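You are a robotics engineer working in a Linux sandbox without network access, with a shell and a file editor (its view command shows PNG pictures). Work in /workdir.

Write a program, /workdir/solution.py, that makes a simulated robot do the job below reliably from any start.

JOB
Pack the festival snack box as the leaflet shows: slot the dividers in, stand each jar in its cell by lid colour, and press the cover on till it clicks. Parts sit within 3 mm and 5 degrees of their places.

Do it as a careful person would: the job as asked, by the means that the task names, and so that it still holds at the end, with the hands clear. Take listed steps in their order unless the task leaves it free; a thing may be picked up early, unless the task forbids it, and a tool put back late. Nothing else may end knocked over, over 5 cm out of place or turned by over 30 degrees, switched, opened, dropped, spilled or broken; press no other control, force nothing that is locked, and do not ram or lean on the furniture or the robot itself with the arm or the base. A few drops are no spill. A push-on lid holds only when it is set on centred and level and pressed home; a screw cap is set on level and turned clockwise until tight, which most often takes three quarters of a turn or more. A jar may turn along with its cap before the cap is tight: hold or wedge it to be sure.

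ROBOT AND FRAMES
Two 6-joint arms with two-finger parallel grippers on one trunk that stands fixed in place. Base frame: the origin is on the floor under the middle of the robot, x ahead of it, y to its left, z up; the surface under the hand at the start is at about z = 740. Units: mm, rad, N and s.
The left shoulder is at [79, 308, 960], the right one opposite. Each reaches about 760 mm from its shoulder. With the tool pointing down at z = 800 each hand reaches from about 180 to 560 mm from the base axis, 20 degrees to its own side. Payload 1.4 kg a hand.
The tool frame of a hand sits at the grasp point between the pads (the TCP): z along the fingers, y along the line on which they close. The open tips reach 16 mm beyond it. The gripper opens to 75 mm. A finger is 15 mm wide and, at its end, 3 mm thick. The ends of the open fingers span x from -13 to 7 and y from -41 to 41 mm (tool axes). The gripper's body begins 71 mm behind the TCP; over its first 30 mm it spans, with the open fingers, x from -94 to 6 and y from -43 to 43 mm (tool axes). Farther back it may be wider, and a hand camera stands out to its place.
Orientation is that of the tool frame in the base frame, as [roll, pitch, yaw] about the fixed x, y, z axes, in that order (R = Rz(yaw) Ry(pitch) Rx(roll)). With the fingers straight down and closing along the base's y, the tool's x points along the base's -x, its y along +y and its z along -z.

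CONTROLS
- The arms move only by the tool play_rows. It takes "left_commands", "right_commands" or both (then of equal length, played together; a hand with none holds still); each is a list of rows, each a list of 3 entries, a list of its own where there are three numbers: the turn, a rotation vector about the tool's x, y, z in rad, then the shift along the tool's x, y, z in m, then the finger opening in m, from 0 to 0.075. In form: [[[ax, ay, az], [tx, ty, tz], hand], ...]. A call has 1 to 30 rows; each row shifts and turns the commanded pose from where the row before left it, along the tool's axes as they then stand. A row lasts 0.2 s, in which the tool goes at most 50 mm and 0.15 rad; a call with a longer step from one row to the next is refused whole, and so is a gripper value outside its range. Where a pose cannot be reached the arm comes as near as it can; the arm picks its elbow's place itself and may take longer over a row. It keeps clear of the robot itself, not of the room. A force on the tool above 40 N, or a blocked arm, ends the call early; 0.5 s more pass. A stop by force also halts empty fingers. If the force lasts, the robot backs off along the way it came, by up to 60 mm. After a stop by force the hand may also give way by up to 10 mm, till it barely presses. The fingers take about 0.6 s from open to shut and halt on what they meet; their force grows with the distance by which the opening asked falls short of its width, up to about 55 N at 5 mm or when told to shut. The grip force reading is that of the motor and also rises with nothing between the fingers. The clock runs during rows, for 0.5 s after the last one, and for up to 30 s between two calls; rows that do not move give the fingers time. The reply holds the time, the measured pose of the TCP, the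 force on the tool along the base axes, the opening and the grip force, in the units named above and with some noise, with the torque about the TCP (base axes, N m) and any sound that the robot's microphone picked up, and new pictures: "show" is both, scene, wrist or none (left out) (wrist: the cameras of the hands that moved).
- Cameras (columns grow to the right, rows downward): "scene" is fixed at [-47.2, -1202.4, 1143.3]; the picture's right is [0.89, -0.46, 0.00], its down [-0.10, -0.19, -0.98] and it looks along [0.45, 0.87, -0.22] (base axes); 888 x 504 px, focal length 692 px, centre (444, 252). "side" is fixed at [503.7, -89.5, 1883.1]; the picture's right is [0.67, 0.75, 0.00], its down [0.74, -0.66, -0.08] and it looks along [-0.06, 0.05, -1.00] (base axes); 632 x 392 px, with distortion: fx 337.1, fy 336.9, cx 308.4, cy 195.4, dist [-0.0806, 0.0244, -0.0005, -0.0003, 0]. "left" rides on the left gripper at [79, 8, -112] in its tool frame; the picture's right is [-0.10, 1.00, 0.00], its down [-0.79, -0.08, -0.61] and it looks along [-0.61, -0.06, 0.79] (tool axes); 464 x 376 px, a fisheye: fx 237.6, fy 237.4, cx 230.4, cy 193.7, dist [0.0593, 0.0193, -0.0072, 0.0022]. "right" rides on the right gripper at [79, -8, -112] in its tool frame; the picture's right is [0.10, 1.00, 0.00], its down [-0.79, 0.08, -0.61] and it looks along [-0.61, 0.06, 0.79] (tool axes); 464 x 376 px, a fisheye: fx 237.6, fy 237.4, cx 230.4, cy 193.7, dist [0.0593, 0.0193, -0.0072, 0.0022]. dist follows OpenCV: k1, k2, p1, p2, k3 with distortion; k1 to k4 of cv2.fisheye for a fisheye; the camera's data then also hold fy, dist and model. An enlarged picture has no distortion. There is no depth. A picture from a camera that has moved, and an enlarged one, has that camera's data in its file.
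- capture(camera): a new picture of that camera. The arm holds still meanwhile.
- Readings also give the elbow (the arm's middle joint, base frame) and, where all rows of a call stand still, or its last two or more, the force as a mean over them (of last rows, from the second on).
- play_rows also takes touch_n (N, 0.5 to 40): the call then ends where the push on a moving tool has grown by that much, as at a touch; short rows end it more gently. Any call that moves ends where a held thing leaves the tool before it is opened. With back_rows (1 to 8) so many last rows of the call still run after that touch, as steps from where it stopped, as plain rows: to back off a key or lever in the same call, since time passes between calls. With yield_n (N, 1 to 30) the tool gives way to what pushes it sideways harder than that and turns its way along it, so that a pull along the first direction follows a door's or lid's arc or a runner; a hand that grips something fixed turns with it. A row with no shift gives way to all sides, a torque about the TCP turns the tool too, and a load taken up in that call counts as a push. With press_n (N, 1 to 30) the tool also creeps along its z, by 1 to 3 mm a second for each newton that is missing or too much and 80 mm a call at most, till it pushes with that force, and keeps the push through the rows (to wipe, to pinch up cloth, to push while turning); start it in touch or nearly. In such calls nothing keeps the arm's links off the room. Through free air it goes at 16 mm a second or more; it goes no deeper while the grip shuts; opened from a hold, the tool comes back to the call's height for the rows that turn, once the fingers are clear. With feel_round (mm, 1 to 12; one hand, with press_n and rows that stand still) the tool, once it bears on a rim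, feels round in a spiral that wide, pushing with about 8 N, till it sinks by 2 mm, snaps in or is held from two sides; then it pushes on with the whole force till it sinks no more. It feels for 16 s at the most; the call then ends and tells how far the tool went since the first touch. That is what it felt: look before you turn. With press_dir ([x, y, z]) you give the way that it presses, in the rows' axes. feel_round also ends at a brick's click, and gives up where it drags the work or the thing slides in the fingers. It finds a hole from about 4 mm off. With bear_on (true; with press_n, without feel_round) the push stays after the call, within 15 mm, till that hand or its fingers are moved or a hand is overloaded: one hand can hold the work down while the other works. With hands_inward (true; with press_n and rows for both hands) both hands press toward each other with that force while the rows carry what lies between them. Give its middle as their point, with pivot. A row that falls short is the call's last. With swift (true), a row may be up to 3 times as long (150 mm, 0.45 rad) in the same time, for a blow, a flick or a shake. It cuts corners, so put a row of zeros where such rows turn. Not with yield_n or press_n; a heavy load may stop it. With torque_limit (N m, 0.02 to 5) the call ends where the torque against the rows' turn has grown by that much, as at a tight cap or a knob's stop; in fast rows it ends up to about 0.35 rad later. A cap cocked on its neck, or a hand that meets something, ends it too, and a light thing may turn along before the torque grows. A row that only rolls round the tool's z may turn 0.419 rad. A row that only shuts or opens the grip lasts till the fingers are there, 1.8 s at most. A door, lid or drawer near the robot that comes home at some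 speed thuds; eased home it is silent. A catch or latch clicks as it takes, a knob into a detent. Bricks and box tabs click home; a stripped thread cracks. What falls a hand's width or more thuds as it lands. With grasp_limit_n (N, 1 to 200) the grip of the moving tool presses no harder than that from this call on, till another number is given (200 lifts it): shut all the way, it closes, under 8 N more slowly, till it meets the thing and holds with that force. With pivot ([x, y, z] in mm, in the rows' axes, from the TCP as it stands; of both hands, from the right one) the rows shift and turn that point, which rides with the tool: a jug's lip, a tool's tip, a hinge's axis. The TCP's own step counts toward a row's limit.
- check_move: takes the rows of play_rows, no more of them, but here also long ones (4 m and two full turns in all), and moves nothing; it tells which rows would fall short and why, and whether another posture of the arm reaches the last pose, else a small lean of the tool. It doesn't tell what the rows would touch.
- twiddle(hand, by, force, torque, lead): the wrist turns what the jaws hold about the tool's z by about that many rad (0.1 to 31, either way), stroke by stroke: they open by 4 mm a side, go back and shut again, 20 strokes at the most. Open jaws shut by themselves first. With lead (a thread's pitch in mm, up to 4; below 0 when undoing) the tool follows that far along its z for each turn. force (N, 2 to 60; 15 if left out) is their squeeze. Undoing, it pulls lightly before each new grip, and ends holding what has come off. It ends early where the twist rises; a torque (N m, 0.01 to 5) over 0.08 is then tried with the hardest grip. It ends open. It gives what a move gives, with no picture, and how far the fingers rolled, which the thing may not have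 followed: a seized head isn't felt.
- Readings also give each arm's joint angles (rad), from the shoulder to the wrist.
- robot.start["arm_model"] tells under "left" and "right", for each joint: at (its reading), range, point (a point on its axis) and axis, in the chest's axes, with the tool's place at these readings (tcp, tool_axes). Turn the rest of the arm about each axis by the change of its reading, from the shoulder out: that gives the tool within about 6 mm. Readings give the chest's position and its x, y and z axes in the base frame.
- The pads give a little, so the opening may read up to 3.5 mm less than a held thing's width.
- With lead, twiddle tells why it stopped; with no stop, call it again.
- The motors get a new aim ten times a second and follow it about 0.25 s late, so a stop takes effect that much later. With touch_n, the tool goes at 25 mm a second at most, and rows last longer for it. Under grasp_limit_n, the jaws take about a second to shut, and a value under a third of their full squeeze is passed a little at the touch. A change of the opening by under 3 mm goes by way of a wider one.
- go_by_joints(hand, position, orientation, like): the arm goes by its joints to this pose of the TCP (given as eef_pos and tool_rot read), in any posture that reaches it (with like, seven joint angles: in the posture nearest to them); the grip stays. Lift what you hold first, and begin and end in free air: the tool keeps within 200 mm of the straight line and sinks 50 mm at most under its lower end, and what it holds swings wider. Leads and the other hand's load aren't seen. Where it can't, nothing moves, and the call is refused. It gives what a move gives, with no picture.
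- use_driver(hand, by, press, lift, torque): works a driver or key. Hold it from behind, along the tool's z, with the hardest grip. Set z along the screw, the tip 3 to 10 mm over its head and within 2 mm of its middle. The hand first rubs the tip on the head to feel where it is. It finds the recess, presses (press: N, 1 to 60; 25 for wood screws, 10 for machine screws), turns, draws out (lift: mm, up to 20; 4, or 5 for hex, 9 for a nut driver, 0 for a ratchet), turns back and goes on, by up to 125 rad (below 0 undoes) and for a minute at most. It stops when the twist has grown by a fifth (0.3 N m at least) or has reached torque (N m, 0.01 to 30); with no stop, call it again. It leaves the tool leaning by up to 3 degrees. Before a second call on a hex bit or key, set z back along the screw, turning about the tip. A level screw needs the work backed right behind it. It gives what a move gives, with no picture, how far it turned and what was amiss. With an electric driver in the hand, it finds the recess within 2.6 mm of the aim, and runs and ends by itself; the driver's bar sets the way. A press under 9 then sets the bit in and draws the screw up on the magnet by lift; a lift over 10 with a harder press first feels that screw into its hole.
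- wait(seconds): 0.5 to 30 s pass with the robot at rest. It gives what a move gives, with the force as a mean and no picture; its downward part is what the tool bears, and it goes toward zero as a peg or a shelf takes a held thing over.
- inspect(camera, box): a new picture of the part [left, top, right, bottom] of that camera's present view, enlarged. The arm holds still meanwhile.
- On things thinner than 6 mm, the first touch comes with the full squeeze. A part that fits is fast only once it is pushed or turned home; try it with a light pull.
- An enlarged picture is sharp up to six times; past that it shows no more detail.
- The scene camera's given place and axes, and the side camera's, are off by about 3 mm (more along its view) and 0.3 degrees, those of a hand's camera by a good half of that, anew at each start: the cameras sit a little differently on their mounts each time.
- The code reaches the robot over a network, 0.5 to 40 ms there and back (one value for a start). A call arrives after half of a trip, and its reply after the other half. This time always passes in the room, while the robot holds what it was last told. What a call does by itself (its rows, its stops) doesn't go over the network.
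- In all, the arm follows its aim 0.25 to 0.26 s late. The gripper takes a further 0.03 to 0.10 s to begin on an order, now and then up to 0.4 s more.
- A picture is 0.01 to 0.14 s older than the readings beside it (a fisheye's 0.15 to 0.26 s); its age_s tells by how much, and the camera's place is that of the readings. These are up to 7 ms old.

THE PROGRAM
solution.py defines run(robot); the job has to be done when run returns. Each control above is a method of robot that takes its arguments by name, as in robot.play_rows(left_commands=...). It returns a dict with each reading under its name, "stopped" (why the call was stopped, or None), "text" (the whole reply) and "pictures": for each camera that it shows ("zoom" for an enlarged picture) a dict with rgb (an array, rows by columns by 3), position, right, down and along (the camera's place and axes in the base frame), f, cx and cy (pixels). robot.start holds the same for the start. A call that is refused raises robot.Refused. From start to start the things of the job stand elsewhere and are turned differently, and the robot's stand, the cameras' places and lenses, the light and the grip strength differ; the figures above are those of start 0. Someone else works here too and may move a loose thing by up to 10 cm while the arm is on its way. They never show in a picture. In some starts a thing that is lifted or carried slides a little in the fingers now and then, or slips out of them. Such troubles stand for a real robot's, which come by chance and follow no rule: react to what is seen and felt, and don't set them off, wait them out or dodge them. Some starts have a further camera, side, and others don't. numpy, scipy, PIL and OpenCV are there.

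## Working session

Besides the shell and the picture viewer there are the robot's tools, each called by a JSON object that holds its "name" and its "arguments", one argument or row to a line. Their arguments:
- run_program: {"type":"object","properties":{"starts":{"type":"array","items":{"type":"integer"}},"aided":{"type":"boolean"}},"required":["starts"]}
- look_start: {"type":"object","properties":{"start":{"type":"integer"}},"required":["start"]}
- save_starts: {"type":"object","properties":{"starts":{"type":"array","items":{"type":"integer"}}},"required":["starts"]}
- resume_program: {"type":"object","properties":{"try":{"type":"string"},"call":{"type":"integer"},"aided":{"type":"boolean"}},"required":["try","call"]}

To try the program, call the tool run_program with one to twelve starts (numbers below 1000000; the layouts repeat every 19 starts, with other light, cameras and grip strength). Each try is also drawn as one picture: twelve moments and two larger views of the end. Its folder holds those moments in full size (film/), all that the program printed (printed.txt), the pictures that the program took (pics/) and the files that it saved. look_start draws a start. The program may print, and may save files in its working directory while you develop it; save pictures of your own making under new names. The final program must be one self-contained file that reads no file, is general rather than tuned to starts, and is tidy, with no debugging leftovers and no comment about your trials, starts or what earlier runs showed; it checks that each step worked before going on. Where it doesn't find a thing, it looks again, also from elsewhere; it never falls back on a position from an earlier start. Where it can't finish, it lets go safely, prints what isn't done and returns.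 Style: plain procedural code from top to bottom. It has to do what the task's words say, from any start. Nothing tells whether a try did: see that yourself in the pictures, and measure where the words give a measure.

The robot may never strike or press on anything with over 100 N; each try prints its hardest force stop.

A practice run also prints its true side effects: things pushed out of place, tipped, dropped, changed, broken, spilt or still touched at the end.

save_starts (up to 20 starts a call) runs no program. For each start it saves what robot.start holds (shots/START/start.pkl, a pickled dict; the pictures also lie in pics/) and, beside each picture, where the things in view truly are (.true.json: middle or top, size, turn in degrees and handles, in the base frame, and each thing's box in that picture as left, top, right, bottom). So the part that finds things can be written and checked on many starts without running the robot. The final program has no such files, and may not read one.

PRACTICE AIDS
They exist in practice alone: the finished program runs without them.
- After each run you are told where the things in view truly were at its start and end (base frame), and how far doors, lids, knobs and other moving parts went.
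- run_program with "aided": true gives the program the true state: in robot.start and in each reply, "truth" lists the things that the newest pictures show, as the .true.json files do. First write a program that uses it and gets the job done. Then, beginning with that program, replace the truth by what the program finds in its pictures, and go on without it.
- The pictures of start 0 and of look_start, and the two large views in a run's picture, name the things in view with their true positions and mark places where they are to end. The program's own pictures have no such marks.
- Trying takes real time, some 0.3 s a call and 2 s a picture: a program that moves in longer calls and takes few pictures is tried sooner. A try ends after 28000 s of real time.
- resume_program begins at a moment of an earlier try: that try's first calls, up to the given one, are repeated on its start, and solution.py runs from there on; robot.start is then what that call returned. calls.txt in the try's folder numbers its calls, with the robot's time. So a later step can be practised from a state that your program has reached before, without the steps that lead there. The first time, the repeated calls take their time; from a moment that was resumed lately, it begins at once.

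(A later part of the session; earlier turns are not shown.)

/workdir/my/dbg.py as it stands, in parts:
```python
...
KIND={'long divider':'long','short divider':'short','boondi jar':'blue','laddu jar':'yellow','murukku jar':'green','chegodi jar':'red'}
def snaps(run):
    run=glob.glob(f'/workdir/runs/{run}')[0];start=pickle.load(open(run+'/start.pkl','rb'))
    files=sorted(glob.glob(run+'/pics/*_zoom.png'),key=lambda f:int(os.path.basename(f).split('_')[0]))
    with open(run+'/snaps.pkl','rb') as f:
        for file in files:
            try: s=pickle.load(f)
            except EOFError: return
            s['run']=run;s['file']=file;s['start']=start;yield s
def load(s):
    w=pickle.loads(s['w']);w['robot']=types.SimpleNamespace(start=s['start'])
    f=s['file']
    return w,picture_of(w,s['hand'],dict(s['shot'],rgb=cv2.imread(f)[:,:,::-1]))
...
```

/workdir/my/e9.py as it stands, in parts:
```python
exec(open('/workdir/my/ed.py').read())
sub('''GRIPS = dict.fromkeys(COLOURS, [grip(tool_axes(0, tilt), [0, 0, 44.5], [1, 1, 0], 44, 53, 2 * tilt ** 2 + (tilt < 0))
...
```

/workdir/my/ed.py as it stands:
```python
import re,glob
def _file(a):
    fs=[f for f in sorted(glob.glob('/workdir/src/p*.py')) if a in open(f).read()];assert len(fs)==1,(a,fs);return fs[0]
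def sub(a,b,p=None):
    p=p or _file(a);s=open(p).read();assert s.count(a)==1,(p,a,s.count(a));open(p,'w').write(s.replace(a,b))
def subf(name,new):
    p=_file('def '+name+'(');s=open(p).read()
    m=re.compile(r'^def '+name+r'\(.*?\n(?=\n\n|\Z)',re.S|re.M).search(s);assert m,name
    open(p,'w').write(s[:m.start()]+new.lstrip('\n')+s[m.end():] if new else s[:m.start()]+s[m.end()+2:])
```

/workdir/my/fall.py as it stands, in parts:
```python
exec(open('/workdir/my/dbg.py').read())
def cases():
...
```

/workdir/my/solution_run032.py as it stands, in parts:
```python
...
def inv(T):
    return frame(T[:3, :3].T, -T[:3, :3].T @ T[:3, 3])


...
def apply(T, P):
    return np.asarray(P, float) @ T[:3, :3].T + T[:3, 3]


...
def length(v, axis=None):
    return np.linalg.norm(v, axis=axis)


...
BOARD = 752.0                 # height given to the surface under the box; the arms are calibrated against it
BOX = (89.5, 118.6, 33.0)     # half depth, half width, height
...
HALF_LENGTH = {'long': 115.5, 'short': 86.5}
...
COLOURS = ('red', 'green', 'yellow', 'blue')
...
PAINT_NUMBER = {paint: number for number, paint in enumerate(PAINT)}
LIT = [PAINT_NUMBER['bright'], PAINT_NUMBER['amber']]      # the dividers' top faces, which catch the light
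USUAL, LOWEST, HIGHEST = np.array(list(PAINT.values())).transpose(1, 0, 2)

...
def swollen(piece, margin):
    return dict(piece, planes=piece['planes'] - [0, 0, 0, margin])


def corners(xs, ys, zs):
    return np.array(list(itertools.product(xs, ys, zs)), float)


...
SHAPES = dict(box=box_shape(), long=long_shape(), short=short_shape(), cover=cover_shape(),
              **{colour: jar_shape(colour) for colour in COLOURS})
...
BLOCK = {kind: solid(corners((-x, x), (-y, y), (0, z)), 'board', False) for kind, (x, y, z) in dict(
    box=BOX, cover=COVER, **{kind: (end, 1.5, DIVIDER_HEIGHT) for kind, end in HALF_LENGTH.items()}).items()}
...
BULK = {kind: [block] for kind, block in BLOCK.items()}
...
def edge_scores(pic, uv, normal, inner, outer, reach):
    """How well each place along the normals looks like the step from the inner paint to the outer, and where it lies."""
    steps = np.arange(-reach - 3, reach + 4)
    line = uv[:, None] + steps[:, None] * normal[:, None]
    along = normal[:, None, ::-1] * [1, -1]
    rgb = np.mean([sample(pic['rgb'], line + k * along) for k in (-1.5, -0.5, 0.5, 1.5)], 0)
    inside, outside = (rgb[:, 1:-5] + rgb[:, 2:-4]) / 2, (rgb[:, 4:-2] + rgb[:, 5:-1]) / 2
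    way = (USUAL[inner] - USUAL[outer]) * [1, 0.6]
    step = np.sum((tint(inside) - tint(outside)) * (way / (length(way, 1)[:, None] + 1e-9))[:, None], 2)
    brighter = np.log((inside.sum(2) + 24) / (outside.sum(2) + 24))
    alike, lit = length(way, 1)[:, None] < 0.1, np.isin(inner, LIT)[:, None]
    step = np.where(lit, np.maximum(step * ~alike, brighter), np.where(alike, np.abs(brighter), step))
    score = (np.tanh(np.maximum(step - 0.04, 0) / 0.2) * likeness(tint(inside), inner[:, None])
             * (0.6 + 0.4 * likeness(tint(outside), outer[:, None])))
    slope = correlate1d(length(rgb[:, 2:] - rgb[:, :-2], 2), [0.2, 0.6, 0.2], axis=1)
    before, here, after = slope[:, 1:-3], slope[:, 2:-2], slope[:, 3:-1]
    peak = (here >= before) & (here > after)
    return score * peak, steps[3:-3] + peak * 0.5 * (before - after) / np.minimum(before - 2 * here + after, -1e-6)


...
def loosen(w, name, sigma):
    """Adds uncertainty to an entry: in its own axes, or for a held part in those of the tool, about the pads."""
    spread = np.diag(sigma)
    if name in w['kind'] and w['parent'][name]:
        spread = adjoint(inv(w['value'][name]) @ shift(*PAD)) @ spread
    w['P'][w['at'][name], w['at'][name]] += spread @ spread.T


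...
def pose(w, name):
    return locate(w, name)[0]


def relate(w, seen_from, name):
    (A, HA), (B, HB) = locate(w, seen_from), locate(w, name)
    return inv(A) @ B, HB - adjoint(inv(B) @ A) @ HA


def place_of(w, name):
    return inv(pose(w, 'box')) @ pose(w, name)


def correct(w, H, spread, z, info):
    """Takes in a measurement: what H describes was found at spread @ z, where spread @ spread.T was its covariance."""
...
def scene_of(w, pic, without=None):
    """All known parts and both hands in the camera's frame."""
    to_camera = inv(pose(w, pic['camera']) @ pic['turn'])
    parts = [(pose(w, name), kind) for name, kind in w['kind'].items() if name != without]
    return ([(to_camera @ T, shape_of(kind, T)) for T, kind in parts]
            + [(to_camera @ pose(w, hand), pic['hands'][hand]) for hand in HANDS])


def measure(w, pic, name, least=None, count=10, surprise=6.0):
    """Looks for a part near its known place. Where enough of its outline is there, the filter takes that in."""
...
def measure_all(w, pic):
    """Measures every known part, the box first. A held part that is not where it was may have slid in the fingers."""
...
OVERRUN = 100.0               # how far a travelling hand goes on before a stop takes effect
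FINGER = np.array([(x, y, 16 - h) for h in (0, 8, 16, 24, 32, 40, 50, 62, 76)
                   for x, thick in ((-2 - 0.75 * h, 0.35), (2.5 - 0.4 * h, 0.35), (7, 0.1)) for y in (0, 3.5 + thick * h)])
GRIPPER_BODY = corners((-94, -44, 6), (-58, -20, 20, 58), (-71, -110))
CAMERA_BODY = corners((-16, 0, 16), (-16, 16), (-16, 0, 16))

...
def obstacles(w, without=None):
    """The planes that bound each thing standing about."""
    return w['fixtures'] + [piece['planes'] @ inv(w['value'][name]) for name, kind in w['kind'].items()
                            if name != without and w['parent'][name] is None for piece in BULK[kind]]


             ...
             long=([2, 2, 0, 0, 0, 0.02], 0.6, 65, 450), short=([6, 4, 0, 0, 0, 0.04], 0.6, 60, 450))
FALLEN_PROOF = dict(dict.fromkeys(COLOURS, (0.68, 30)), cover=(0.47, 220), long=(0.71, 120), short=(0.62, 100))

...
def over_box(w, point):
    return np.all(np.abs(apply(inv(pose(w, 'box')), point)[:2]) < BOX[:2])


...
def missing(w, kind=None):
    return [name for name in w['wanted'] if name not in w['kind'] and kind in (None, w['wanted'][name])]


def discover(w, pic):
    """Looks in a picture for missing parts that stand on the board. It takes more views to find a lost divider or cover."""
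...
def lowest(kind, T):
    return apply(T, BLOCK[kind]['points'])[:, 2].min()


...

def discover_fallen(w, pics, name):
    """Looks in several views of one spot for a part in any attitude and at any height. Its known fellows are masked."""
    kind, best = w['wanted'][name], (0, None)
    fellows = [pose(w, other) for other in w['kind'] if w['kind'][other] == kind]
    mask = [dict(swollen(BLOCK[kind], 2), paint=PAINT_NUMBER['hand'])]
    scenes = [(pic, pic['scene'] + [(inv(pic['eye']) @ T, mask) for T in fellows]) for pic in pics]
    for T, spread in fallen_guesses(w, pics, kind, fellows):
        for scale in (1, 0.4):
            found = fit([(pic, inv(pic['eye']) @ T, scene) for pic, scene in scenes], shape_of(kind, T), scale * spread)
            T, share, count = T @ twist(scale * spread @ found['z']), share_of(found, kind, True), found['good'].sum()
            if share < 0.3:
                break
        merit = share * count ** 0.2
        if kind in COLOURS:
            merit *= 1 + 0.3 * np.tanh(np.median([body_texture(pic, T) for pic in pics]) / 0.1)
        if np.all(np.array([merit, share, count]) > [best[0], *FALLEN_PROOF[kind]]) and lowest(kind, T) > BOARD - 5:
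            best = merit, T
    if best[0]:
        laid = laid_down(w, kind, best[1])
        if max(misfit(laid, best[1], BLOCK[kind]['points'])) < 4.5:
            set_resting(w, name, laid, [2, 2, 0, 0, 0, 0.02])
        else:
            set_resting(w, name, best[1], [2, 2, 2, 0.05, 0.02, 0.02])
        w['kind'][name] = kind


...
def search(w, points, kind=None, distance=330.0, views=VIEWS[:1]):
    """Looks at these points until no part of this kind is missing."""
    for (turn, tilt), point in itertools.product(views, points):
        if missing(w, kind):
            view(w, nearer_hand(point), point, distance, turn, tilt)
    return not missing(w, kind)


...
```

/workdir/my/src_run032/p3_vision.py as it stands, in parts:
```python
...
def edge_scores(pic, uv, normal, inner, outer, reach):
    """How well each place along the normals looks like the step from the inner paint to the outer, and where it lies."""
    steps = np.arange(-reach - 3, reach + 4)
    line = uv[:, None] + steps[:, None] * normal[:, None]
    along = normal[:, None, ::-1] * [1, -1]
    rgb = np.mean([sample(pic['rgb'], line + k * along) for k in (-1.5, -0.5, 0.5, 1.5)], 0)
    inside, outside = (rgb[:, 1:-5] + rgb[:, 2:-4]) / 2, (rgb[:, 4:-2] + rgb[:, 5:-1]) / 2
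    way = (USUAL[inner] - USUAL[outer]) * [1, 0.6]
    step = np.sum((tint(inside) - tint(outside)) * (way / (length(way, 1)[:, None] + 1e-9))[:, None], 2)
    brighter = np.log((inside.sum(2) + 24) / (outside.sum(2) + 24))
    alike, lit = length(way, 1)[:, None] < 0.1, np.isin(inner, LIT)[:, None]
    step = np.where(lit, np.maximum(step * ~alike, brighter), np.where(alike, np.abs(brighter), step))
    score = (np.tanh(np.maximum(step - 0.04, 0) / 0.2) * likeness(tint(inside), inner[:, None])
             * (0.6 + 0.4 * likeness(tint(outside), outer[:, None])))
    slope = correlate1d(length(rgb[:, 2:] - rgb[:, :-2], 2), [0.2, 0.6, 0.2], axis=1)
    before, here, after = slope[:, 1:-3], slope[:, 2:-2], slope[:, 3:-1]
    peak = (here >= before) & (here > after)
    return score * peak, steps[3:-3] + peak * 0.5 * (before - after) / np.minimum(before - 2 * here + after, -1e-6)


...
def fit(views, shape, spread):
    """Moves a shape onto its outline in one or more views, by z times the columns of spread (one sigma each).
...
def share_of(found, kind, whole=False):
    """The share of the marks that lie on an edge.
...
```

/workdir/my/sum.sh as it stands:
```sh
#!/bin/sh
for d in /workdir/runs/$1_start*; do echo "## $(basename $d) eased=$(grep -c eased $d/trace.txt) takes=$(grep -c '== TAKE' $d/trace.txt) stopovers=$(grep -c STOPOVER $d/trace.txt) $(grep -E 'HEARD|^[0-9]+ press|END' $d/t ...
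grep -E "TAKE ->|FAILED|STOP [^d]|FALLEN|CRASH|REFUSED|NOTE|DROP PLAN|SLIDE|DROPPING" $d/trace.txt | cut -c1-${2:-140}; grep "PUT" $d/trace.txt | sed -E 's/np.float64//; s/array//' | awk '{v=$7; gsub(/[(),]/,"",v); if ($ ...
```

View /workdir/my/a.png

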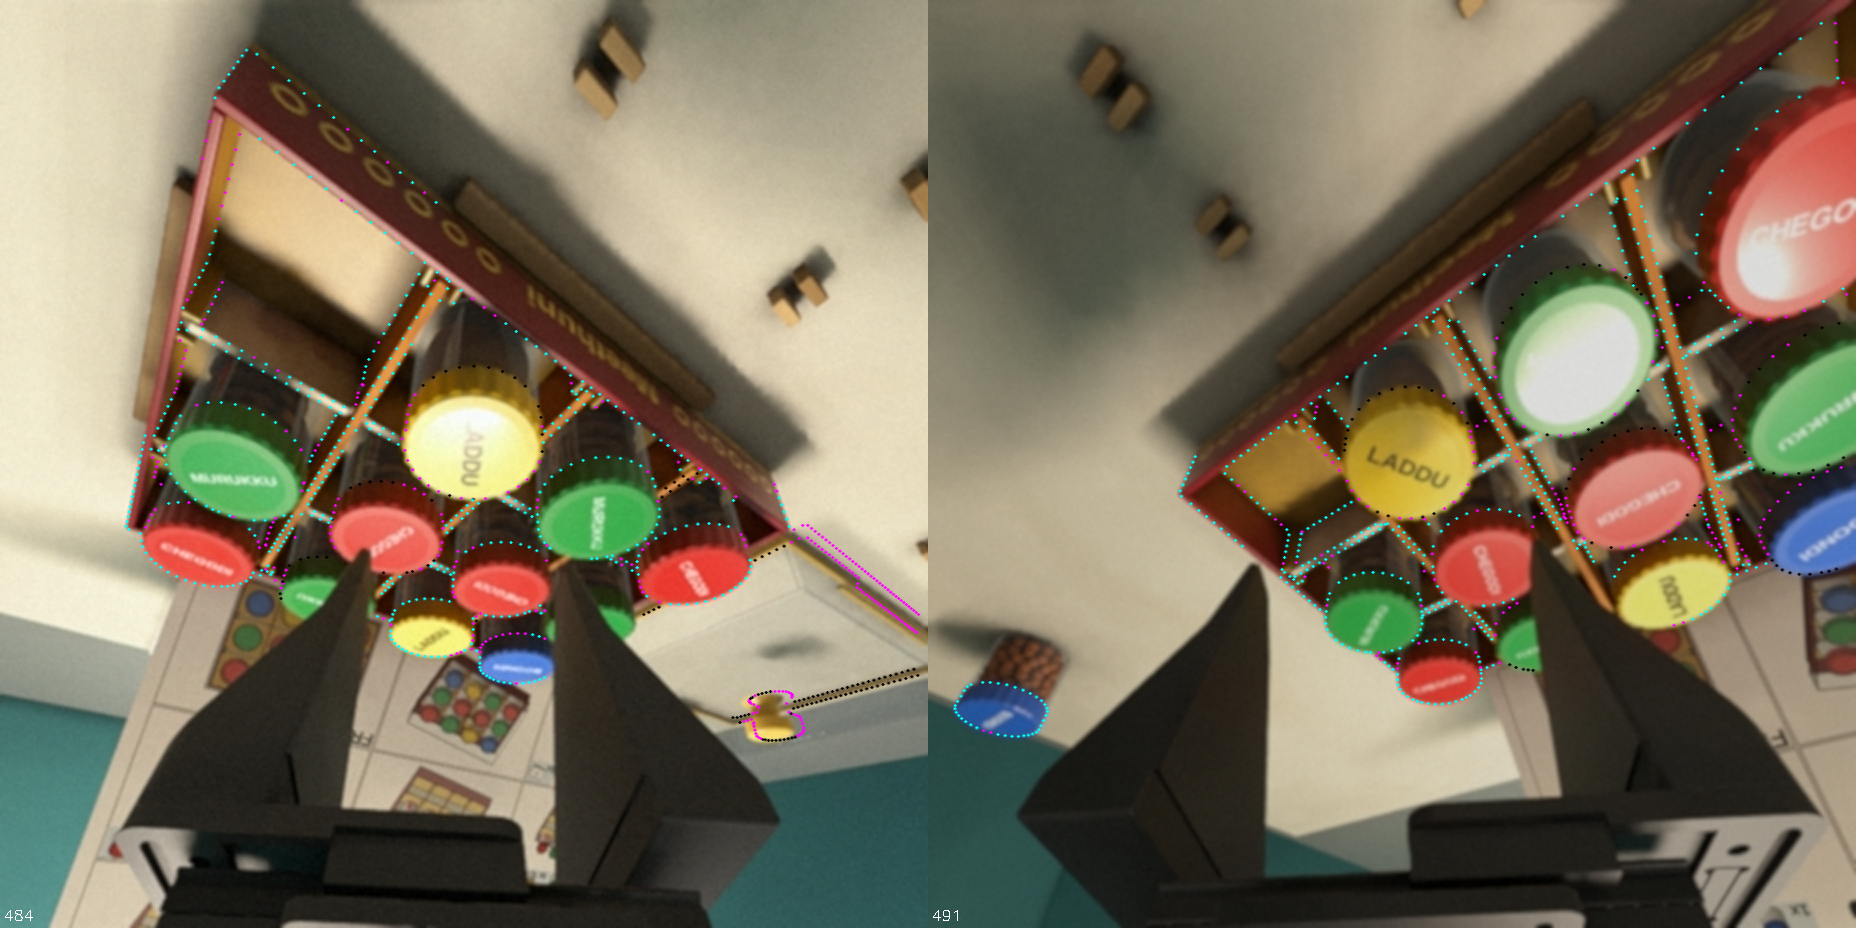

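```bash
cd /workdir && grep -n "DEV" src/*.py | cut -c1-220; cat my/fall.py; cat > my/n4.py <<'E'
# jar shares and errors in the box, for variants of the edge score
exec(open('/workdir/my/dbg.py').read())
import re
src=open('src/p3_vision.py').read()
old=re.search(r'def edge_scores.*?\n\n\n',src,re.S).group(0)
def variant(k):
    return old.replace("    score = (np.tanh",f"    step = np.where((np.isin(inner,[PAINT_NUMBER[c] for c in COLOURS])&(outer!=0))[:,None],np.maximum(step,{k}*brighter),step)\n    score = (np.tanh") if k else old
def job(d):
    L=open(d+'/trace.txt').read().splitlines();ns=[]
    for i,l in enumerate(L):
        if re.match(r'\d+ gap 53',l): ns+=[int(m.split()[0]) for m in L[i:i+6] if ' look ' in m][:1]
        if ' CHECK ' in l: ns+=[int(m.split()[0]) for m in L[:i] if ' look ' in m][-2:]
    out=[]
    for s in snaps(d[5:]):
        if s['n'] not in ns or not s['truth']: continue
        w,pic=load(s);measure(w,pic,'box')
        tr=[t for t in s['truth'] if 'centre' in t];div=[t['centre'][:2] for t in tr if 'divider' in t['name']]
        for name,kind in w['kind'].items():
            if kind in COLOURS and not w['parent'][name] and over_box(w,pose(w,name)[:3,3]):
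                loosen(w,name,[2,2,0,0,0,0]);T,H=relate(w,pic['camera'],name);spread=np.linalg.cholesky(H@w['P']@H.T+np.diag([.15]*3+[.001]*3)**2)
                row=[]
                for k in KS:
                    exec(variant(k),globals())
                    f=fit([(pic,inv(pic['turn'])@T,scene_of(w,pic,name))],SHAPES[kind],spread)
                    if len(f['good'])<22: break
                    w2=dict(w,value=dict(w['value']));correct(w2,H,spread,f['z'],f['info']);p=place_of(w2,name)[:2,3]
                    e=min((p-(np.array(t['centre'][:2])-np.mean(div,0)) for t in tr if 'jar' in t['name']),key=length) if len(div)==5 else [99,99]
                    row.append([share_of(f,kind),*e])
                else: out.append((d[5:],s['n'],kind,name in w['packed'],np.array(row)))
    return out
KS=(0,.15,.3)
import multiprocessing as mp
cv2.setNumThreads(0)
R=sum(mp.Pool(2).map(job,sorted(glob.glob('runs/03[01]_start*'))),[]);pickle.dump(R,open('/tmp/n4.pkl','wb'))
for kind in COLOURS:
  for packed in (False,True):
    A=np.array([r[4] for r in R if r[2]==kind and r[3]==packed])
    for i,k in enumerate(KS):
        a=A[:,i];ok=(a[:,0]>=.6)&(length(a[:,1:],1)<8)
        print(kind,packed,k,len(a),'unseen',(a[:,0]<.6).mean().round(3),'q',np.percentile(a[:,0],[1,5,50]),'err',a[ok,1:].mean(0),a[ok,1:].std(0),np.sort(length(a[ok,1:],1))[-3:])
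E
OMP_NUM_THREADS=1 OPENBLAS_NUM_THREADS=1 timeout 570 python my/n4.py
```

```text
src/p3_vision.py:128:    for o, i in zip(outlines, np.split(rows, np.cumsum([len(o[2]) for o in outlines]))): o[0]['dbg'] = (o[3] + o[4] * (J @ dz)[i, None], good[i], o[2], (exact[rows, k] - J @ dz)[i], o[5], o[6], o[4])
src/p4_filter.py:134:    pic.setdefault('fits', []).append((name, seen, dict(found, share=share, count=found['good'].sum(), marks=len(found['good'])), pic.pop('dbg', None)))  # DEV
src/p6_find.py:162:    w['tried'] = []  # DEV
src/p6_find.py:172:        w['tried'].append((merit, share, count, T, [pic.pop('dbg', None) for pic in pics], found))  # DEV
exec(open('/workdir/my/dbg.py').read())
def cases():
    for r in sorted(glob.glob('runs/*/drops.pkl')): yield from drops(r.split('/')[1])
    for r,ns,c,o,tl in (('013_start3',(45,47,49),[314,5,759],[467,0,752],68),('016_start8',(152,154,156),[353,46,753],[467,50,752],90),('025_start24',(88,90,92),[588,210,790],[567,150,752],0),('025_start24',(94,96,98),[392,150,766],[567,150,752],0),('025_start24',(130,132,134),[392,150,766],[567,150,752],0),('026_start19',(96,98,100),[455,-60,753],[567,0,752],90),('026_start31',(74,76,78),[404,-11,753],[517,50,752],90),('026_start24',(81,83,85),[455,150,753],[567,150,752],90),('026_start24',(110,112,114),[455,89,753],[567,150,752],90),('026_start24',(138,140,142),[455,28,753],[567,150,752],90)):
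        yield dict(run=r,ns=ns,snaps=[s for s in snaps(r) if s['n'] in ns],name='long 0',kind='long',origin=np.array(o),true=dict(centre=c,yaw=-90,tilt=tl))
def prep(d):
    pics=[]
    for s in d['snaps']:
        w,pic=load(s);measure_all(w,pic)
        for n in pic['gone']:
            if w['kind'][n] in COLOURS: del w['kind'][n]
        pic['eye']=pose(w,pic['camera'])@pic['turn'];pic['scene']=scene_of(w,pic);pics.append(pic)
    w.setdefault('area',np.zeros((0,3)));w['wanted'][d['name']]=d['kind'];w['kind'].pop(d['name'],None)
    return w,pics
def desc(w,k,T): return f"{apply(inv(pose(w,'box'))@T,[0,0,26 if k in COLOURS else 14]).round()} y{np.degrees(yaw_of(T)):.0f} t{np.degrees(np.arccos(min(T[2,2],1))):.0f}"
if __name__=='__main__':
  ims=[]
  for i,d in enumerate(cases()):
    if not (d['kind'] in sys.argv[1:] or str(i) in sys.argv[1:]): continue
    w,pics=prep(d);t0=time.time();discover_fallen(w,pics,d['name']);R=sorted([t for t in w['tried'] if lowest(d['kind'],t[3])>BOARD-5],key=lambda t:-t[0]);t=d['true'];k=d['kind']
    print(i,d['run'][4:],k,'TRUE',t and f"{np.array(t['centre'])-d['origin']} y{t['yaw']:.0f} t{t['tilt']}",round(time.time()-t0),'s',end=' ')
    shown=[]
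    for m,sh,c,T,dbg,f in R:
        z=f['marks'][:,2];ac=(z>1)&(z<27)&(abs(z-14)>.1)
        if len(shown)<3 and all(length((T-U)[:3,3])>6 for U in shown): shown.append(T);print(f"| {m:.2f} {sh:.2f}/{c} a{f['good'][ac].sum()}/{ac.sum()} {desc(w,k,T)}",end=' ')
    print('=>',d['name'] in w['kind'] and desc(w,k,pose(w,d['name'])),flush=True)
    for j,pic in enumerate(pics): pic['fits']=[('',True,0,R[0][4][j])] if R else [];ims.append(draw(pic,str(i),1.1))
  if sys.argv[1].isdigit(): mont(ims,3)
red False 0 89 unseen 0.0 q [0.74 0.78 0.91] err [-0.44 -0.04] [0.4 0.5] [1.25 1.31 1.39]
red False 0.15 89 unseen 0.0 q [0.85 0.89 0.97] err [-0.45 -0.04] [0.4 0.5] [1.26 1.31 1.39]
red False 0.3 89 unseen 0.0 q [0.88 0.91 0.97] err [-0.46 -0.04] [0.4 0.5] [1.28 1.31 1.39]
red True 0 494 unseen 0.016 q [0.55 0.66 0.88] err [-0.37  0.02] [0.49 0.52] [1.7  1.79 2.34]
red True 0.15 494 unseen 0.0 q [0.78 0.82 0.93] err [-0.39  0.01] [0.49 0.52] [1.73 1.79 2.25]
red True 0.3 494 unseen 0.0 q [0.78 0.84 0.94] err [-0.4 -0. ] [0.49 0.52] [1.81 1.83 2.23]
green False 0 95 unseen 0.0 q [0.77 0.8  0.97] err [-0.49  0.02] [0.47 0.44] [1.4  1.42 1.75]
green False 0.15 95 unseen 0.0 q [0.77 0.85 0.97] err [-0.49  0.02] [0.47 0.44] [1.4  1.42 1.75]
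green False 0.3 95 unseen 0.0 q [0.78 0.85 0.97] err [-0.49  0.03] [0.46 0.44] [1.4  1.42 1.74]
green True 0 479 unseen 0.029 q [0.53 0.64 0.88] err [-0.41  0.05] [0.54 0.48] [1.95 3.07 4.25]
green True 0.15 479 unseen 0.015 q [0.57 0.72 0.9 ] err [-0.4   0.05] [0.53 0.48] [1.95 3.07 3.42]
green True 0.3 479 unseen 0.017 q [0.55 0.74 0.9 ] err [-0.41  0.06] [0.5 0.5] [1.95 3.   3.09]
yellow False 0 47 unseen 0.106 q [0.47 0.56 0.82] err [-0.63 -0.02] [0.53 0.51] [1.51 1.56 1.69]
yellow False 0.15 47 unseen 0.0 q [0.84 0.88 0.95] err [-0.61 -0.02] [0.55 0.49] [1.51 1.59 1.74]
yellow False 0.3 47 unseen 0.0 q [0.84 0.9  0.97] err [-0.62 -0.03] [0.55 0.5 ] [1.54 1.65 1.76]
yellow True 0 285 unseen 0.042 q [0.49 0.62 0.86] err [-0.5   0.18] [0.51 0.48] [1.79 2.16 2.3 ]
yellow True 0.15 285 unseen 0.0 q [0.71 0.81 0.94] err [-0.51  0.17] [0.5  0.48] [1.79 2.16 2.3 ]
yellow True 0.3 285 unseen 0.0 q [0.71 0.81 0.94] err [-0.51  0.17] [0.5  0.48] [1.79 2.16 2.3 ]
blue False 0 47 unseen 0.0 q [0.75 0.79 0.92] err [-0.12 -0.03] [0.5  0.36] [0.92 0.97 1.12]
blue False 0.15 47 unseen 0.0 q [0.82 0.85 0.95] err [-0.12 -0.02] [0.5  0.36] [0.92 0.98 1.12]
blue False 0.3 47 unseen 0.0 q [0.82 0.85 0.95] err [-0.13 -0.01] [0.5  0.36] [0.91 0.99 1.12]
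blue True 0 255 unseen 0.004 q [0.63 0.69 0.89] err [-0.23  0.2 ] [0.33 0.44] [0.99 1.02 1.08]
blue True 0.15 255 unseen 0.004 q [0.63 0.69 0.9 ] err [-0.24  0.2 ] [0.33 0.43] [0.99 1.02 1.08]
blue True 0.3 255 unseen 0.004 q [0.63 0.7  0.9 ] err [-0.24  0.21] [0.33 0.43] [0.99 1.02 1.08]
```

```bash
cd /workdir && cat > my/e10.py <<'E'
exec(open('/workdir/my/ed.py').read())
sub('''    score = (np.tanh(np.maximum(step - 0.04, 0)''','''    step = np.where((np.isin(inner, LIDS) & (outer != PAINT_NUMBER['board']))[:, None], np.maximum(step, 0.15 * brighter), step)
    score = (np.tanh(np.maximum(step - 0.04, 0)''')
sub('''USUAL, LOWEST, HIGHEST =''','''LIDS = [PAINT_NUMBER[colour] for colour in COLOURS]        # in glare they pale, but outshine the inside of the box
USUAL, LOWEST, HIGHEST =''')
E
python my/e10.py; sed -e 's/exec(variant(k),globals())/SHAPES[kind]=jar_shape(kind,neck=39.6+k[0],top=52+k[1])/' -e 's/^KS=.*/KS=((0,0),(-.4,-.4),(-.6,0),(0,-.6))/' -e 's/row.append(\[share_of(f,kind),\*e\])/v=(pose(w,name)-pose(w,pic["camera"]))[:3,3]+[0,0,46];D=pic["dbg"];row.append([share_of(f,kind),*e,*(v[:2]\/-v[2]),np.sqrt(np.mean(D[3][D[1]]**2))])/' my/n4.py | sed '/^for kind in COLOURS/,$d' > my/n5.py; cat >> my/n5.py <<'E'
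for packed in (False,True):
    A=np.array([r[4] for r in R if r[3]==packed])
    for i,k in enumerate(KS):
        a=A[:,i];a=a[(a[:,0]>=.6)&(length(a[:,1:3],1)<8)]
        X=np.vstack([np.c_[a[:,3],np.ones(len(a)),np.zeros(len(a))],np.c_[a[:,4],np.zeros(len(a)),np.ones(len(a))]])
        print(packed,k,len(a),'share',a[:,0].mean().round(3),'err',a[:,1:3].mean(0),a[:,1:3].std(0),'slope,x0,y0',np.linalg.lstsq(X,np.r_[a[:,1],a[:,2]],rcond=None)[0],'res',a[:,5].mean().round(3))
E
OMP_NUM_THREADS=1 OPENBLAS_NUM_THREADS=1 timeout 575 python my/n5.py
```

```text
False (0, 0) 254 share 0.952 err [-0.46 -0.01] [0.48 0.47] slope,x0,y0 [-0.39 -0.17  0.09] res 0.428
False (-0.4, -0.4) 254 share 0.95 err [-0.27  0.05] [0.45 0.38] slope,x0,y0 [-0.13 -0.16  0.09] res 0.461
False (-0.6, 0) 254 share 0.952 err [-0.09  0.13] [0.43 0.4 ] slope,x0,y0 [ 0.09 -0.16  0.1 ] res 0.46
False (0, -0.6) 254 share 0.945 err [-0.52 -0.04] [0.51 0.48] slope,x0,y0 [-0.44 -0.18  0.08] res 0.54
True (0, 0) 1279 share 0.91 err [-0.42  0.07] [0.51 0.5 ] slope,x0,y0 [-0.16 -0.26  0.12] res 0.399
True (-0.4, -0.4) 1278 share 0.909 err [-0.14  0.16] [0.51 0.49] slope,x0,y0 [ 0.11 -0.25  0.12] res 0.415
True (-0.6, 0) 1279 share 0.914 err [-0.03  0.21] [0.49 0.52] slope,x0,y0 [ 0.18 -0.21  0.15] res 0.414
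True (0, -0.6) 1279 share 0.904 err [-0.36  0.08] [0.57 0.5 ] slope,x0,y0 [-0.06 -0.3   0.1 ] res 0.481
```

```bash
cd /workdir && cat > my/e11.py <<'E'
exec(open('/workdir/my/ed.py').read())
sub("neck=39.6","neck=39.2")
sub('''for h in (0, 8, 16, 24, 32, 40, 50, 62, 76)''','''for h in (0, 8, 16, 24, 32, 42, 53, 64, 76)''')
sub('''GRIPPER_BODY = corners((-94, -44, 6), (-58, -20, 20, 58), (-71, -110))
''','''GRIPPER_BODY = np.vstack([corners((-94, -44, 6), (-58, -20, 20, 58), (-71, -110, -140, -170)),
                          corners(range(-94, 7, 10), (-58, 58), (-71, -83, -95))])
''')
sub('''    return w['fixtures'] + [piece['planes'] @ inv(w['value'][name]) for name, kind in w['kind'].items()
                            if name != without and w['parent'][name] is None for piece in BULK[kind]]''',
'''    margins = {name: 6 * (kind in HALF_LENGTH and name not in w['packed']) for name, kind in w['kind'].items()}
    return w['fixtures'] + [swollen(piece, margins[name])['planes'] @ inv(w['value'][name]) for name, kind in w['kind'].items()
                            if name != without and w['parent'][name] is None for piece in BULK[kind]]''')
sub('''    """The planes that bound each thing standing about."""''','''    """The planes that bound each thing standing about. Loose dividers topple at a touch, so they get a margin."""''')
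E
python my/e11.py; grep -E "FALLEN|TAKE|FORGET|FAILED|HEARD" runs/031_start77/trace.txt | awk '/FORGET red/{f=1} f' | cut -c1-180 | head -40
```

```text
389 FORGET red 11 [ 412.1 -269.   752. ]
397 FALLEN red 11 False [(0.95, 19, [48.0, -100.0, 10.0]), (0.92, 22, [48.0, -98.0, 9.0])] 3
403 FALLEN red 11 False [(1.0, 21, [101.0, -275.0, 4.0]), (0.95, 19, [104.0, -295.0, 18.0])] 6
409 FALLEN red 11 False [(0.72, 18, [-31.0, -210.0, 15.0]), (0.78, 18, [-44.0, -258.0, 36.0])] 3
415 FALLEN red 11 False [(1.0, 25, [55.0, -91.0, 7.0]), (0.89, 17, [41.0, -99.0, 7.0])] 5
421 FALLEN red 11 False [(0.5, 12, [18.0, -237.0, 62.0]), (0.43, 20, [65.0, -283.0, 10.0])] 4
427 FALLEN red 11 False [(0.77, 17, [82.0, -281.0, 4.0]), (0.62, 13, [142.0, -273.0, 38.0])] 3
434 FALLEN red 11 False [(0.82, 23, [-43.0, -34.0, 39.0]), (0.54, 26, [-120.0, -57.0, -9.0])] 5
440 FALLEN red 11 [156.1  37.8  65. ][108.5   0.3   4.2] [(1.0, 9, [103.0, -203.0, 9.0]), (0.72, 44, [156.0, 38.0, 65.0])] 4
440 == TAKE red 10 right [661. -47. 802.] cost 3.5 lean 0 0 STOPOVER [-160.  100.    0.][0.  0.  0.2] tilt 46 heading 15 t 1136.4
446 FORGET red 11 [726.4 183.7 752. ]
462 FALLEN red 11 False [(0.51, 44, [130.0, -51.0, 57.0]), (0.48, 45, [176.0, 124.0, 7.0])] 4
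468 FALLEN red 11 [101.  -11.1  18.9][58.4 46.5 77.1] [(0.64, 57, [123.0, -5.0, 0.0]), (0.64, 57, [123.0, -5.0, 0.0])] 4
468 == TAKE red 10 left [408. 248. 804.] cost 0.6 lean 0 0 tilt 17 heading -15 t 1226.3
482 == TAKE red 13 right [ 663. -119.  802.] cost 3.1 lean 0 0 tilt 46 heading 0 t 1257.4
493 FORGET red 13 [ 669.1 -116.1  752. ]
495 == TAKE red 13 right [ 664. -119.  802.] cost 3.1 lean 0 0 tilt 46 heading 0 t 1288.9
509 == TAKE green 12 right [ 609. -204.  803.] cost 2.1 lean 0 0 tilt 40 heading 0 t 1314.7
522 PACK FAILED
```

```bash
cd /workdir && cat > my/e12.py <<'E'
exec(open('/workdir/my/ed.py').read())
sub('''def discover_fallen(w, pics, name):''','''def can_lie(w, kind, T):
    """No part lies below the board, or behind the box, where the leaflet shows pictures of them."""
    x, y, _ = apply(inv(pose(w, 'box')) @ T, BLOCK[kind]['middle'])
    return lowest(kind, T) > BOARD - 5 and (x < BOX[0] + 15 or y < -BOX[1])


def discover_fallen(w, pics, name):''')
sub("*FALLEN_PROOF[kind]]) and lowest(kind, T) > BOARD - 5:","*FALLEN_PROOF[kind]]) and can_lie(w, kind, T):")
sub("short=(0.62, 100))","short=(0.62, 90))")
E
python my/e12.py; cat > my/n6.py <<'E'
# regression of discover() on recorded looks with missing parts
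exec(open('/workdir/my/dbg.py').read())
def job(d):
    out=[]
    for s in snaps(d[5:]):
        w=pickle.loads(s['w'])
        if not missing(w) or 'box' not in w['kind']: continue
        w,pic=load(s);measure_all(w,pic);pic['eye']=pose(w,pic['camera'])@pic['turn'];b=set(w['kind']);k=len(pic['fits']);discover(w,pic)
        o=np.array(min(t['centre'] for t in s['start']['truth'] if 'long' in t['name']))+[175,0,-14]
        for n,ok,f,_ in pic['fits'][k:]:
            if w['wanted'][n] in COLOURS and (ok or f['share']>.65 and f['count']>17):
                e=min([length(place_of(w,n)[:2,3]+o[:2]-t['centre'][:2]) for t in s['truth'] if KIND.get(t['name'])==w['wanted'][n]]+[999]) if ok else -1
                out.append((d[5:],s['n'],n,ok,round(f['share'],2),int(f['count']),round(e),ok and place_of(w,n)[:2,3].round()))
    return out
import multiprocessing as mp
cv2.setNumThreads(0)
R=sum(mp.Pool(2).map(job,sorted(glob.glob('runs/03[01]_start*'))),[])
print(len(R),sum(r[3] for r in R))
for r in R:
    if r[6]>8 and not r[2].startswith('blue') or r[3] and r[7][1]>-140: print(r)
print([r[:3]+r[4:6] for r in R if not r[3] and r[1]>60])
E
OMP_NUM_THREADS=1 OPENBLAS_NUM_THREADS=1 timeout 575 python my/n6.py | sed 's/np.float64//g'
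```

```text
343 303
[]
```

```bash
cd /workdir && export OMP_NUM_THREADS=1 OPENBLAS_NUM_THREADS=1; (timeout 560 python my/fall.py red green yellow blue | sed -E 's/\|[^=]*=>/=>/' | cut -c1-150 > /tmp/f1.txt) & (timeout 560 python my/plantest.py 0 1 3 4 5 6 7 10 11 16 18 | cut -c1-330 > /tmp/f2.txt); wait; cat /tmp/f1.txt /tmp/f2.txt
```

```text
2 start1 blue TRUE [ -50. -323.   26.] y-89 t0 7 s => [ -50. -322.   26.] y-89 t0
3 start1 yellow TRUE [-120. -330.   26.] y163 t0 7 s => [-119. -329.   26.] y73 t0
4 start1 green TRUE [ -84. -146.   26.] y-18 t0 7 s => [ -84. -146.   26.] y68 t0
7 start1 green TRUE [-114. -231.   26.] y-89 t0 8 s => [-115. -230.   26.] y72 t0
8 start1 red TRUE [-31. -82.  30.] y-69 t0 6 s => [-31. -82.  30.] y158 t0
10 start1 red TRUE [ 104. -188.   26.] y86 t0 7 s => [ 104. -187.   26.] y-3 t0
13 start12 yellow TRUE [-111. -348.   26.] y-96 t0 6 s => [-111. -347.   26.] y159 t0
14 start12 green TRUE [  34. -375.   22.] y132 t90 6 s => False
17 start12 green TRUE [ -47. -172.   26.] y-90 t0 4 s => [ -47. -171.   26.] y154 t0
18 start12 red TRUE [-56.  32.  26.] y-69 t90 4 s => [-55.  32.  26.] y110 t90
20 start12 red TRUE [  87. -241.   26.] y22 t0 5 s => [  87. -241.   26.] y-91 t0
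23 start18 yellow TRUE [-143. -316.   26.] y10 t0 7 s => [-141. -315.   26.] y-14 t0
24 start18 green TRUE [-132. -242.   26.] y-88 t0 5 s => [-131. -241.   26.] y-87 t0
28 start18 green TRUE [ -52. -173.   26.] y-90 t0 6 s => False
29 start18 red TRUE [-30. -80.  30.] y-69 t0 4 s => False
30 start18 red TRUE [ 127. -237.   26.] y-139 t0 5 s => [ 127. -236.   26.] y153 t0
33 start3 blue TRUE [ -47. -325.   26.] y-90 t0 5 s => [ -46. -324.   26.] y-93 t0
34 start3 yellow TRUE [-170. -313.   26.] y3 t0 4 s => [-170. -313.   26.] y73 t0
35 start3 green TRUE [ -14. -177.   26.] y92 t0 6 s => [ -14. -177.   26.] y154 t0
39 start3 green TRUE [ -11. -179.   26.] y96 t0 6 s => [ -11. -179.   26.] y157 t0
40 start3 red TRUE [ 19. -65.  30.] y-17 t0 7 s => [ 20. -66.  30.] y-94 t0
42 start3 red TRUE [-194. -396.   26.] y136 t0 5 s => False
0 [567.   0.] 17 lo l11.2|lo l2.6|sh l4.1|sh l2.5|sh l1.6|bl r7.2|ye r2.9|gr r2.5|re r2.1|gr r2.7|re l1.7|re r1.2|gr r1.2|re r2.0|gr r1.3|ye r1.0|co l1.6
1 [567. 150.] 18 lo l7.1|lo l0.7|sh l1.2|sh l0.9|sh l0.6|bl l3.6|ye l2.1|gr l1.9|re l2.8|gr l0.7|re l4.9|re r3.2|gr r2.2|re r3.2 l0.2|gr r3.6|ye r2.0|co l0.7
3 [467.   0.] 15 lo r1.0|lo r0.4|sh l1.5|sh l0.8|sh l0.3|bl r2.1|ye r1.1|gr r0.8|re r0.6|gr r1.2|re r0.4|re r0.2|gr r0.2|re r1.3|gr r0.2|ye r0.1|co l0.4
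4 [467.  50.] 17 lo l0.6|lo l0.4|sh l1.0|sh l0.5|sh l0.2|bl r3.4|ye l1.7|gr l1.0|re l1.2|gr l1.3|re r1.0|re r0.4|gr r0.2|re r1.6|gr r1.0|ye r0.2|co l0.2
5 [567. 150.] 17 lo l7.1|lo l0.7|sh l1.2|sh l0.9|sh l0.6|bl l3.6|ye l1.8|gr l1.9|re l2.8|gr l1.4|re l5.0|re r3.4|gr r2.1|re r1.2 l0.3|gr r3.6|ye r7.8|co l0.7
6 [567.  50.] 18 lo l9.2|lo l1.8|sh l2.6|sh l1.8|sh l1.1|bl r1.9 l1.9|ye r4.3|gr r3.0|re r2.4|gr l2.2|re l1.1|re r1.6|gr r1.7|re r2.7|gr r1.9|ye r1.1|co l1.2
7 [517. 200.] 22 lo l0.7|lo l0.5|sh l0.5|sh l0.4|sh l0.2|bl l1.8|ye l0.9|gr l0.9|re l1.1|gr l0.2|re l1.9|re l2.4|gr r2.2|re r1.7 l0.1|gr l3.4|ye l1.3|co l0.4
10 [467. 150.] 17 lo l0.5|lo l0.5|sh l0.4|sh l0.3|sh l0.1|bl l1.9|ye l1.3|gr l0.3|re l0.5|gr l0.3|re l1.2|re r1.6|gr r1.0|re l3.4|gr r2.1|ye r1.6|co l0.0
11 [517.  50.] 11 lo l2.2|lo l0.5|sh l1.6|sh l0.9|sh l0.4|bl r4.7|ye l2.9|gr l1.6|re r1.7|gr l1.8|re l0.5|re r1.2|gr r1.0|re r1.9|gr r1.1|ye r1.0|co l0.7
16 [567. 100.] 18 lo l7.8|lo l1.1|sh l1.8|sh l1.3|sh l0.7|bl r2.0 l1.9|ye l4.5|gr l2.5|re r3.0|gr l1.4|re l0.7|re r2.3|gr r1.8|re r4.7|gr r2.4|ye r4.3|co l1.0
18 [517. 150.] 12 lo l0.8|lo l0.5|sh l0.6|sh l0.5|sh l0.2|bl l2.3|ye l1.3|gr l1.0|re l1.2|gr l0.5|re l2.6|re r2.1|gr r1.7|re r5.7|gr r2.5|ye r1.5|co l0.2
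```

```bash
cd /workdir && export OMP_NUM_THREADS=1 OPENBLAS_NUM_THREADS=1; (python my/fall.py 14 28 29 42 | cut -c1-200 > /tmp/f1.txt; timeout 500 python my/rec.py S 0 1 3 7| sed -E 's/\[h[^]]*\]\]//g' > /tmp/f3.txt) & (timeout 560 python my/rec.py L 0 1 3 10 | sed -E 's/\[h[^]]*\]\]//g' > /tmp/f2.txt); wait; cat /tmp/f1.txt /tmp/f2.txt /tmp/f3.txt
```

```text
14 start12 green TRUE [  34. -375.   22.] y132 t90 5 s | 2.28 0.91/29 a0/0 [  32. -374.   23.] y131 t92 | 1.13 0.47/22 a0/0 [  67. -342.   29.] y-43 t116 | 1.06 0.46/18 a0/0 [  20. -359.   39.] y60 t1
28 start18 green TRUE [ -52. -173.   26.] y-90 t0 6 s | 2.05 0.68/68 a0/0 [ -53. -173.   26.] y-7 t2 | 1.64 0.68/23 a0/0 [-122. -225.   56.] y2 t87 | 1.51 0.55/41 a0/0 [-132. -242.   25.] y-93 t1 => F
29 start18 red TRUE [-30. -80.  30.] y-69 t0 6 s | 1.56 0.61/30 a0/0 [126. -14.  30.] y87 t79 | 1.49 0.53/48 a0/0 [131. -19.  29.] y-93 t30 | 1.38 0.55/27 a0/0 [125. -13.  31.] y66 t72 => False
42 start3 red TRUE [-194. -396.   26.] y136 t0 5 s | 1.28 0.67/22 a0/0 [  60. -154.   50.] y-106 t107 | 1.26 0.70/16 a0/0 [ 79. -99.  23.] y-45 t94 | 1.21 0.68/15 a0/0 [  89. -116.   21.] y-96 t86 => 
0 long (-114, -4, 1.5) -90 90 42 s  slide r[-0 65.] l57.0 l42.2 l29.3
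0 long (-114, -4, 1.5) 90 90 12 s  slide r[ 0 45.] l47.2 l29.3
0 long (-153, 5, 7) -90 68 26 s -NONE
0 long (-153, 5, 7) 90 68 20 s  l36.3 l30.8
0 long (-153, 5, 7) 90 112 23 s -NONE
0 long (-177, -5, 10.5) -77 90 4 s -NONE
0 long (-116, 14, 1.5) 90 90 6 s  l56.5 l42.2 l29.3
0 long (-155, 0, 10.5) 90 90 2 s  l36.2 l30.8
0 long (-105, 0, 14) 90 50 9 s  slide r[ 0 45.] l41.7 l29.3
0 long (-105, 0, 14) -90 50 19 s  slide l[  0 -100.] l29.3
0 long (-60, 0, 34.5) 80 90 17 s -NONE
0 long (-40, 0, 5.5) 90 90 3 s -NONE
0 long (-171, 0, 23) 90 0 0 s  l2.6
0 long (-200, 0, 1.5) 90 90 2 s  l36.2 l30.8
1 long (-114, -4, 1.5) -90 90 8 s  .-NONE
1 long (-114, -4, 1.5) 90 90 9 s  slide l[ 0 45.] l43.5 l25.5
1 long (-153, 5, 7) -90 68 15 s  l26.8
1 long (-153, 5, 7) 90 68 5 s  l30.5 l24.8
1 long (-153, 5, 7) 90 112 14 s  l25.5
1 long (-177, -5, 10.5) -77 90 2 s  l45.0 l27.0
1 long (-116, 14, 1.5) 90 90 7 s  slide l[ 0 45.] l35.6 l25.5
1 long (-155, 0, 10.5) 90 90 3 s  l30.4 l24.8
1 long (-105, 0, 14) 90 50 12 s  .-NONE
1 long (-105, 0, 14) -90 50 15 s  .-NONE
1 long (-60, 0, 34.5) 80 90 3 s  l39.1 l33.5
1 long (-40, 0, 5.5) 90 90 3 s  l39.0 l33.5
1 long (-171, 0, 23) 90 0 0 s  l0.7
1 long (-200, 0, 1.5) 90 90 3 s  l30.4 l24.8
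3 long (-114, -4, 1.5) -90 90 31 s  slide l[ 0 -45.] slide r[-0 65.] l59.2 l40.2 l25.0
3 long (-114, -4, 1.5) 90 90 11 s  slide r[ 0 45.] l42.8 l25.0
3 long (-153, 5, 7) -90 68 15 s  l37.1 l30.6
3 long (-153, 5, 7) 90 68 4 s  l30.2 l24.7
3 long (-153, 5, 7) 90 112 14 s  l30.3 l24.7
3 long (-177, -5, 10.5) -77 90 3 s  l37.0 l30.6
3 long (-116, 14, 1.5) 90 90 7 s  l51.6 l34.3 l29.9
3 long (-155, 0, 10.5) 90 90 3 s  l30.1 l24.7
3 long (-105, 0, 14) 90 50 15 s  slide r[ 0 45.] l41.3 l25.0
3 long (-105, 0, 14) -90 50 1 s  l24.6
3 long (-60, 0, 34.5) 80 90 3 s  l30.3 l24.8
3 long (-40, 0, 5.5) 90 90 3 s  l30.3 l24.8
3 long (-171, 0, 23) 90 0 0 s  r0.4
3 long (-200, 0, 1.5) 90 90 3 s  l30.1 l24.7
10 long (-114, -4, 1.5) -90 90 13 s  slide r[-0 45.] l39.5 l25.1
10 long (-114, -4, 1.5) 90 90 12 s  slide r[ 0 45.] l43.1 l25.1
10 long (-153, 5, 7) -90 68 17 s  l26.8
10 long (-153, 5, 7) 90 68 3 s  l30.4 l24.8
10 long (-153, 5, 7) 90 112 11 s  l25.1
10 long (-177, -5, 10.5) -77 90 2 s  l43.5 l28.4
10 long (-116, 14, 1.5) 90 90 2 s  l49.2 l30.2
10 long (-155, 0, 10.5) 90 90 2 s  l30.3 l24.8
10 long (-105, 0, 14) 90 50 13 s  .-NONE
10 long (-105, 0, 14) -90 50 11 s  slide r[ 0 45.] l40.3 l26.8
10 long (-60, 0, 34.5) 80 90 2 s  l30.4 l24.8
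10 long (-40, 0, 5.5) 90 90 2 s  l30.4 l24.8
10 long (-171, 0, 23) 90 0 0 s  l0.4
10 long (-200, 0, 1.5) 90 90 2 s  l30.3 l24.8
0 short (-165, 279, 10.5) -90 88 13 s -NONE
0 short (-63, 199, 38.5) 40 90 2 s   r31.3
0 short (-164, 281, 7) 90 66 10 s -NONE
0 short (-164, 281, 7) -90 66 13 s -NONE
0 short (-106, 232, 13) -92 33 1 s  l12.1
0 short (-106, 232, 13) 92 33 24 s  slide l[  3 -100.] l12.6
0 short (-2, 8, 33.5) -23 90 0 s  l32.0
0 short (-120, 180, 1.5) 60 90 2 s  l27.6 l25.3
1 short (-165, 279, 10.5) -90 88 8 s -NONE
1 short (-63, 199, 38.5) 40 90 3 s   l30.8 l28.6
1 short (-164, 281, 7) 90 66 4 s   l28.6
1 short (-164, 281, 7) -90 66 11 s -NONE
1 short (-106, 232, 13) -92 33 1 s  l11.8
1 short (-106, 232, 13) 92 33 24 s  .-NONE
1 short (-2, 8, 33.5) -23 90 0 s  l30.5
1 short (-120, 180, 1.5) 60 90 2 s  l30.8 l28.6
3 short (-165, 279, 10.5) -90 88 10 s -NONE
3 short (-63, 199, 38.5) 40 90 2 s   r26.5
3 short (-164, 281, 7) 90 66 3 s   l24.6
3 short (-164, 281, 7) -90 66 14 s -NONE
3 short (-106, 232, 13) -92 33 1 s  r3.6
3 short (-106, 232, 13) 92 33 7 s  slide l[ 2 -45.] l11.7
3 short (-2, 8, 33.5) -23 90 0 s  l30.8
3 short (-120, 180, 1.5) 60 90 2 s  l27.0 l24.6
7 short (-165, 279, 10.5) -90 88 7 s -NONE
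7 short (-63, 199, 38.5) 40 90 1 s   l26.5
7 short (-164, 281, 7) 90 66 5 s   l31.1 l25.6
7 short (-164, 281, 7) -90 66 10 s -NONE
7 short (-106, 232, 13) -92 33 1 s  l10.5
7 short (-106, 232, 13) 92 33 12 s  slide l[-2 45.] l42.9 l31.1 l25.6
7 short (-2, 8, 33.5) -23 90 0 s  l30.4
7 short (-120, 180, 1.5) 60 90 5 s  l45.0 l31.1 l25.6
```

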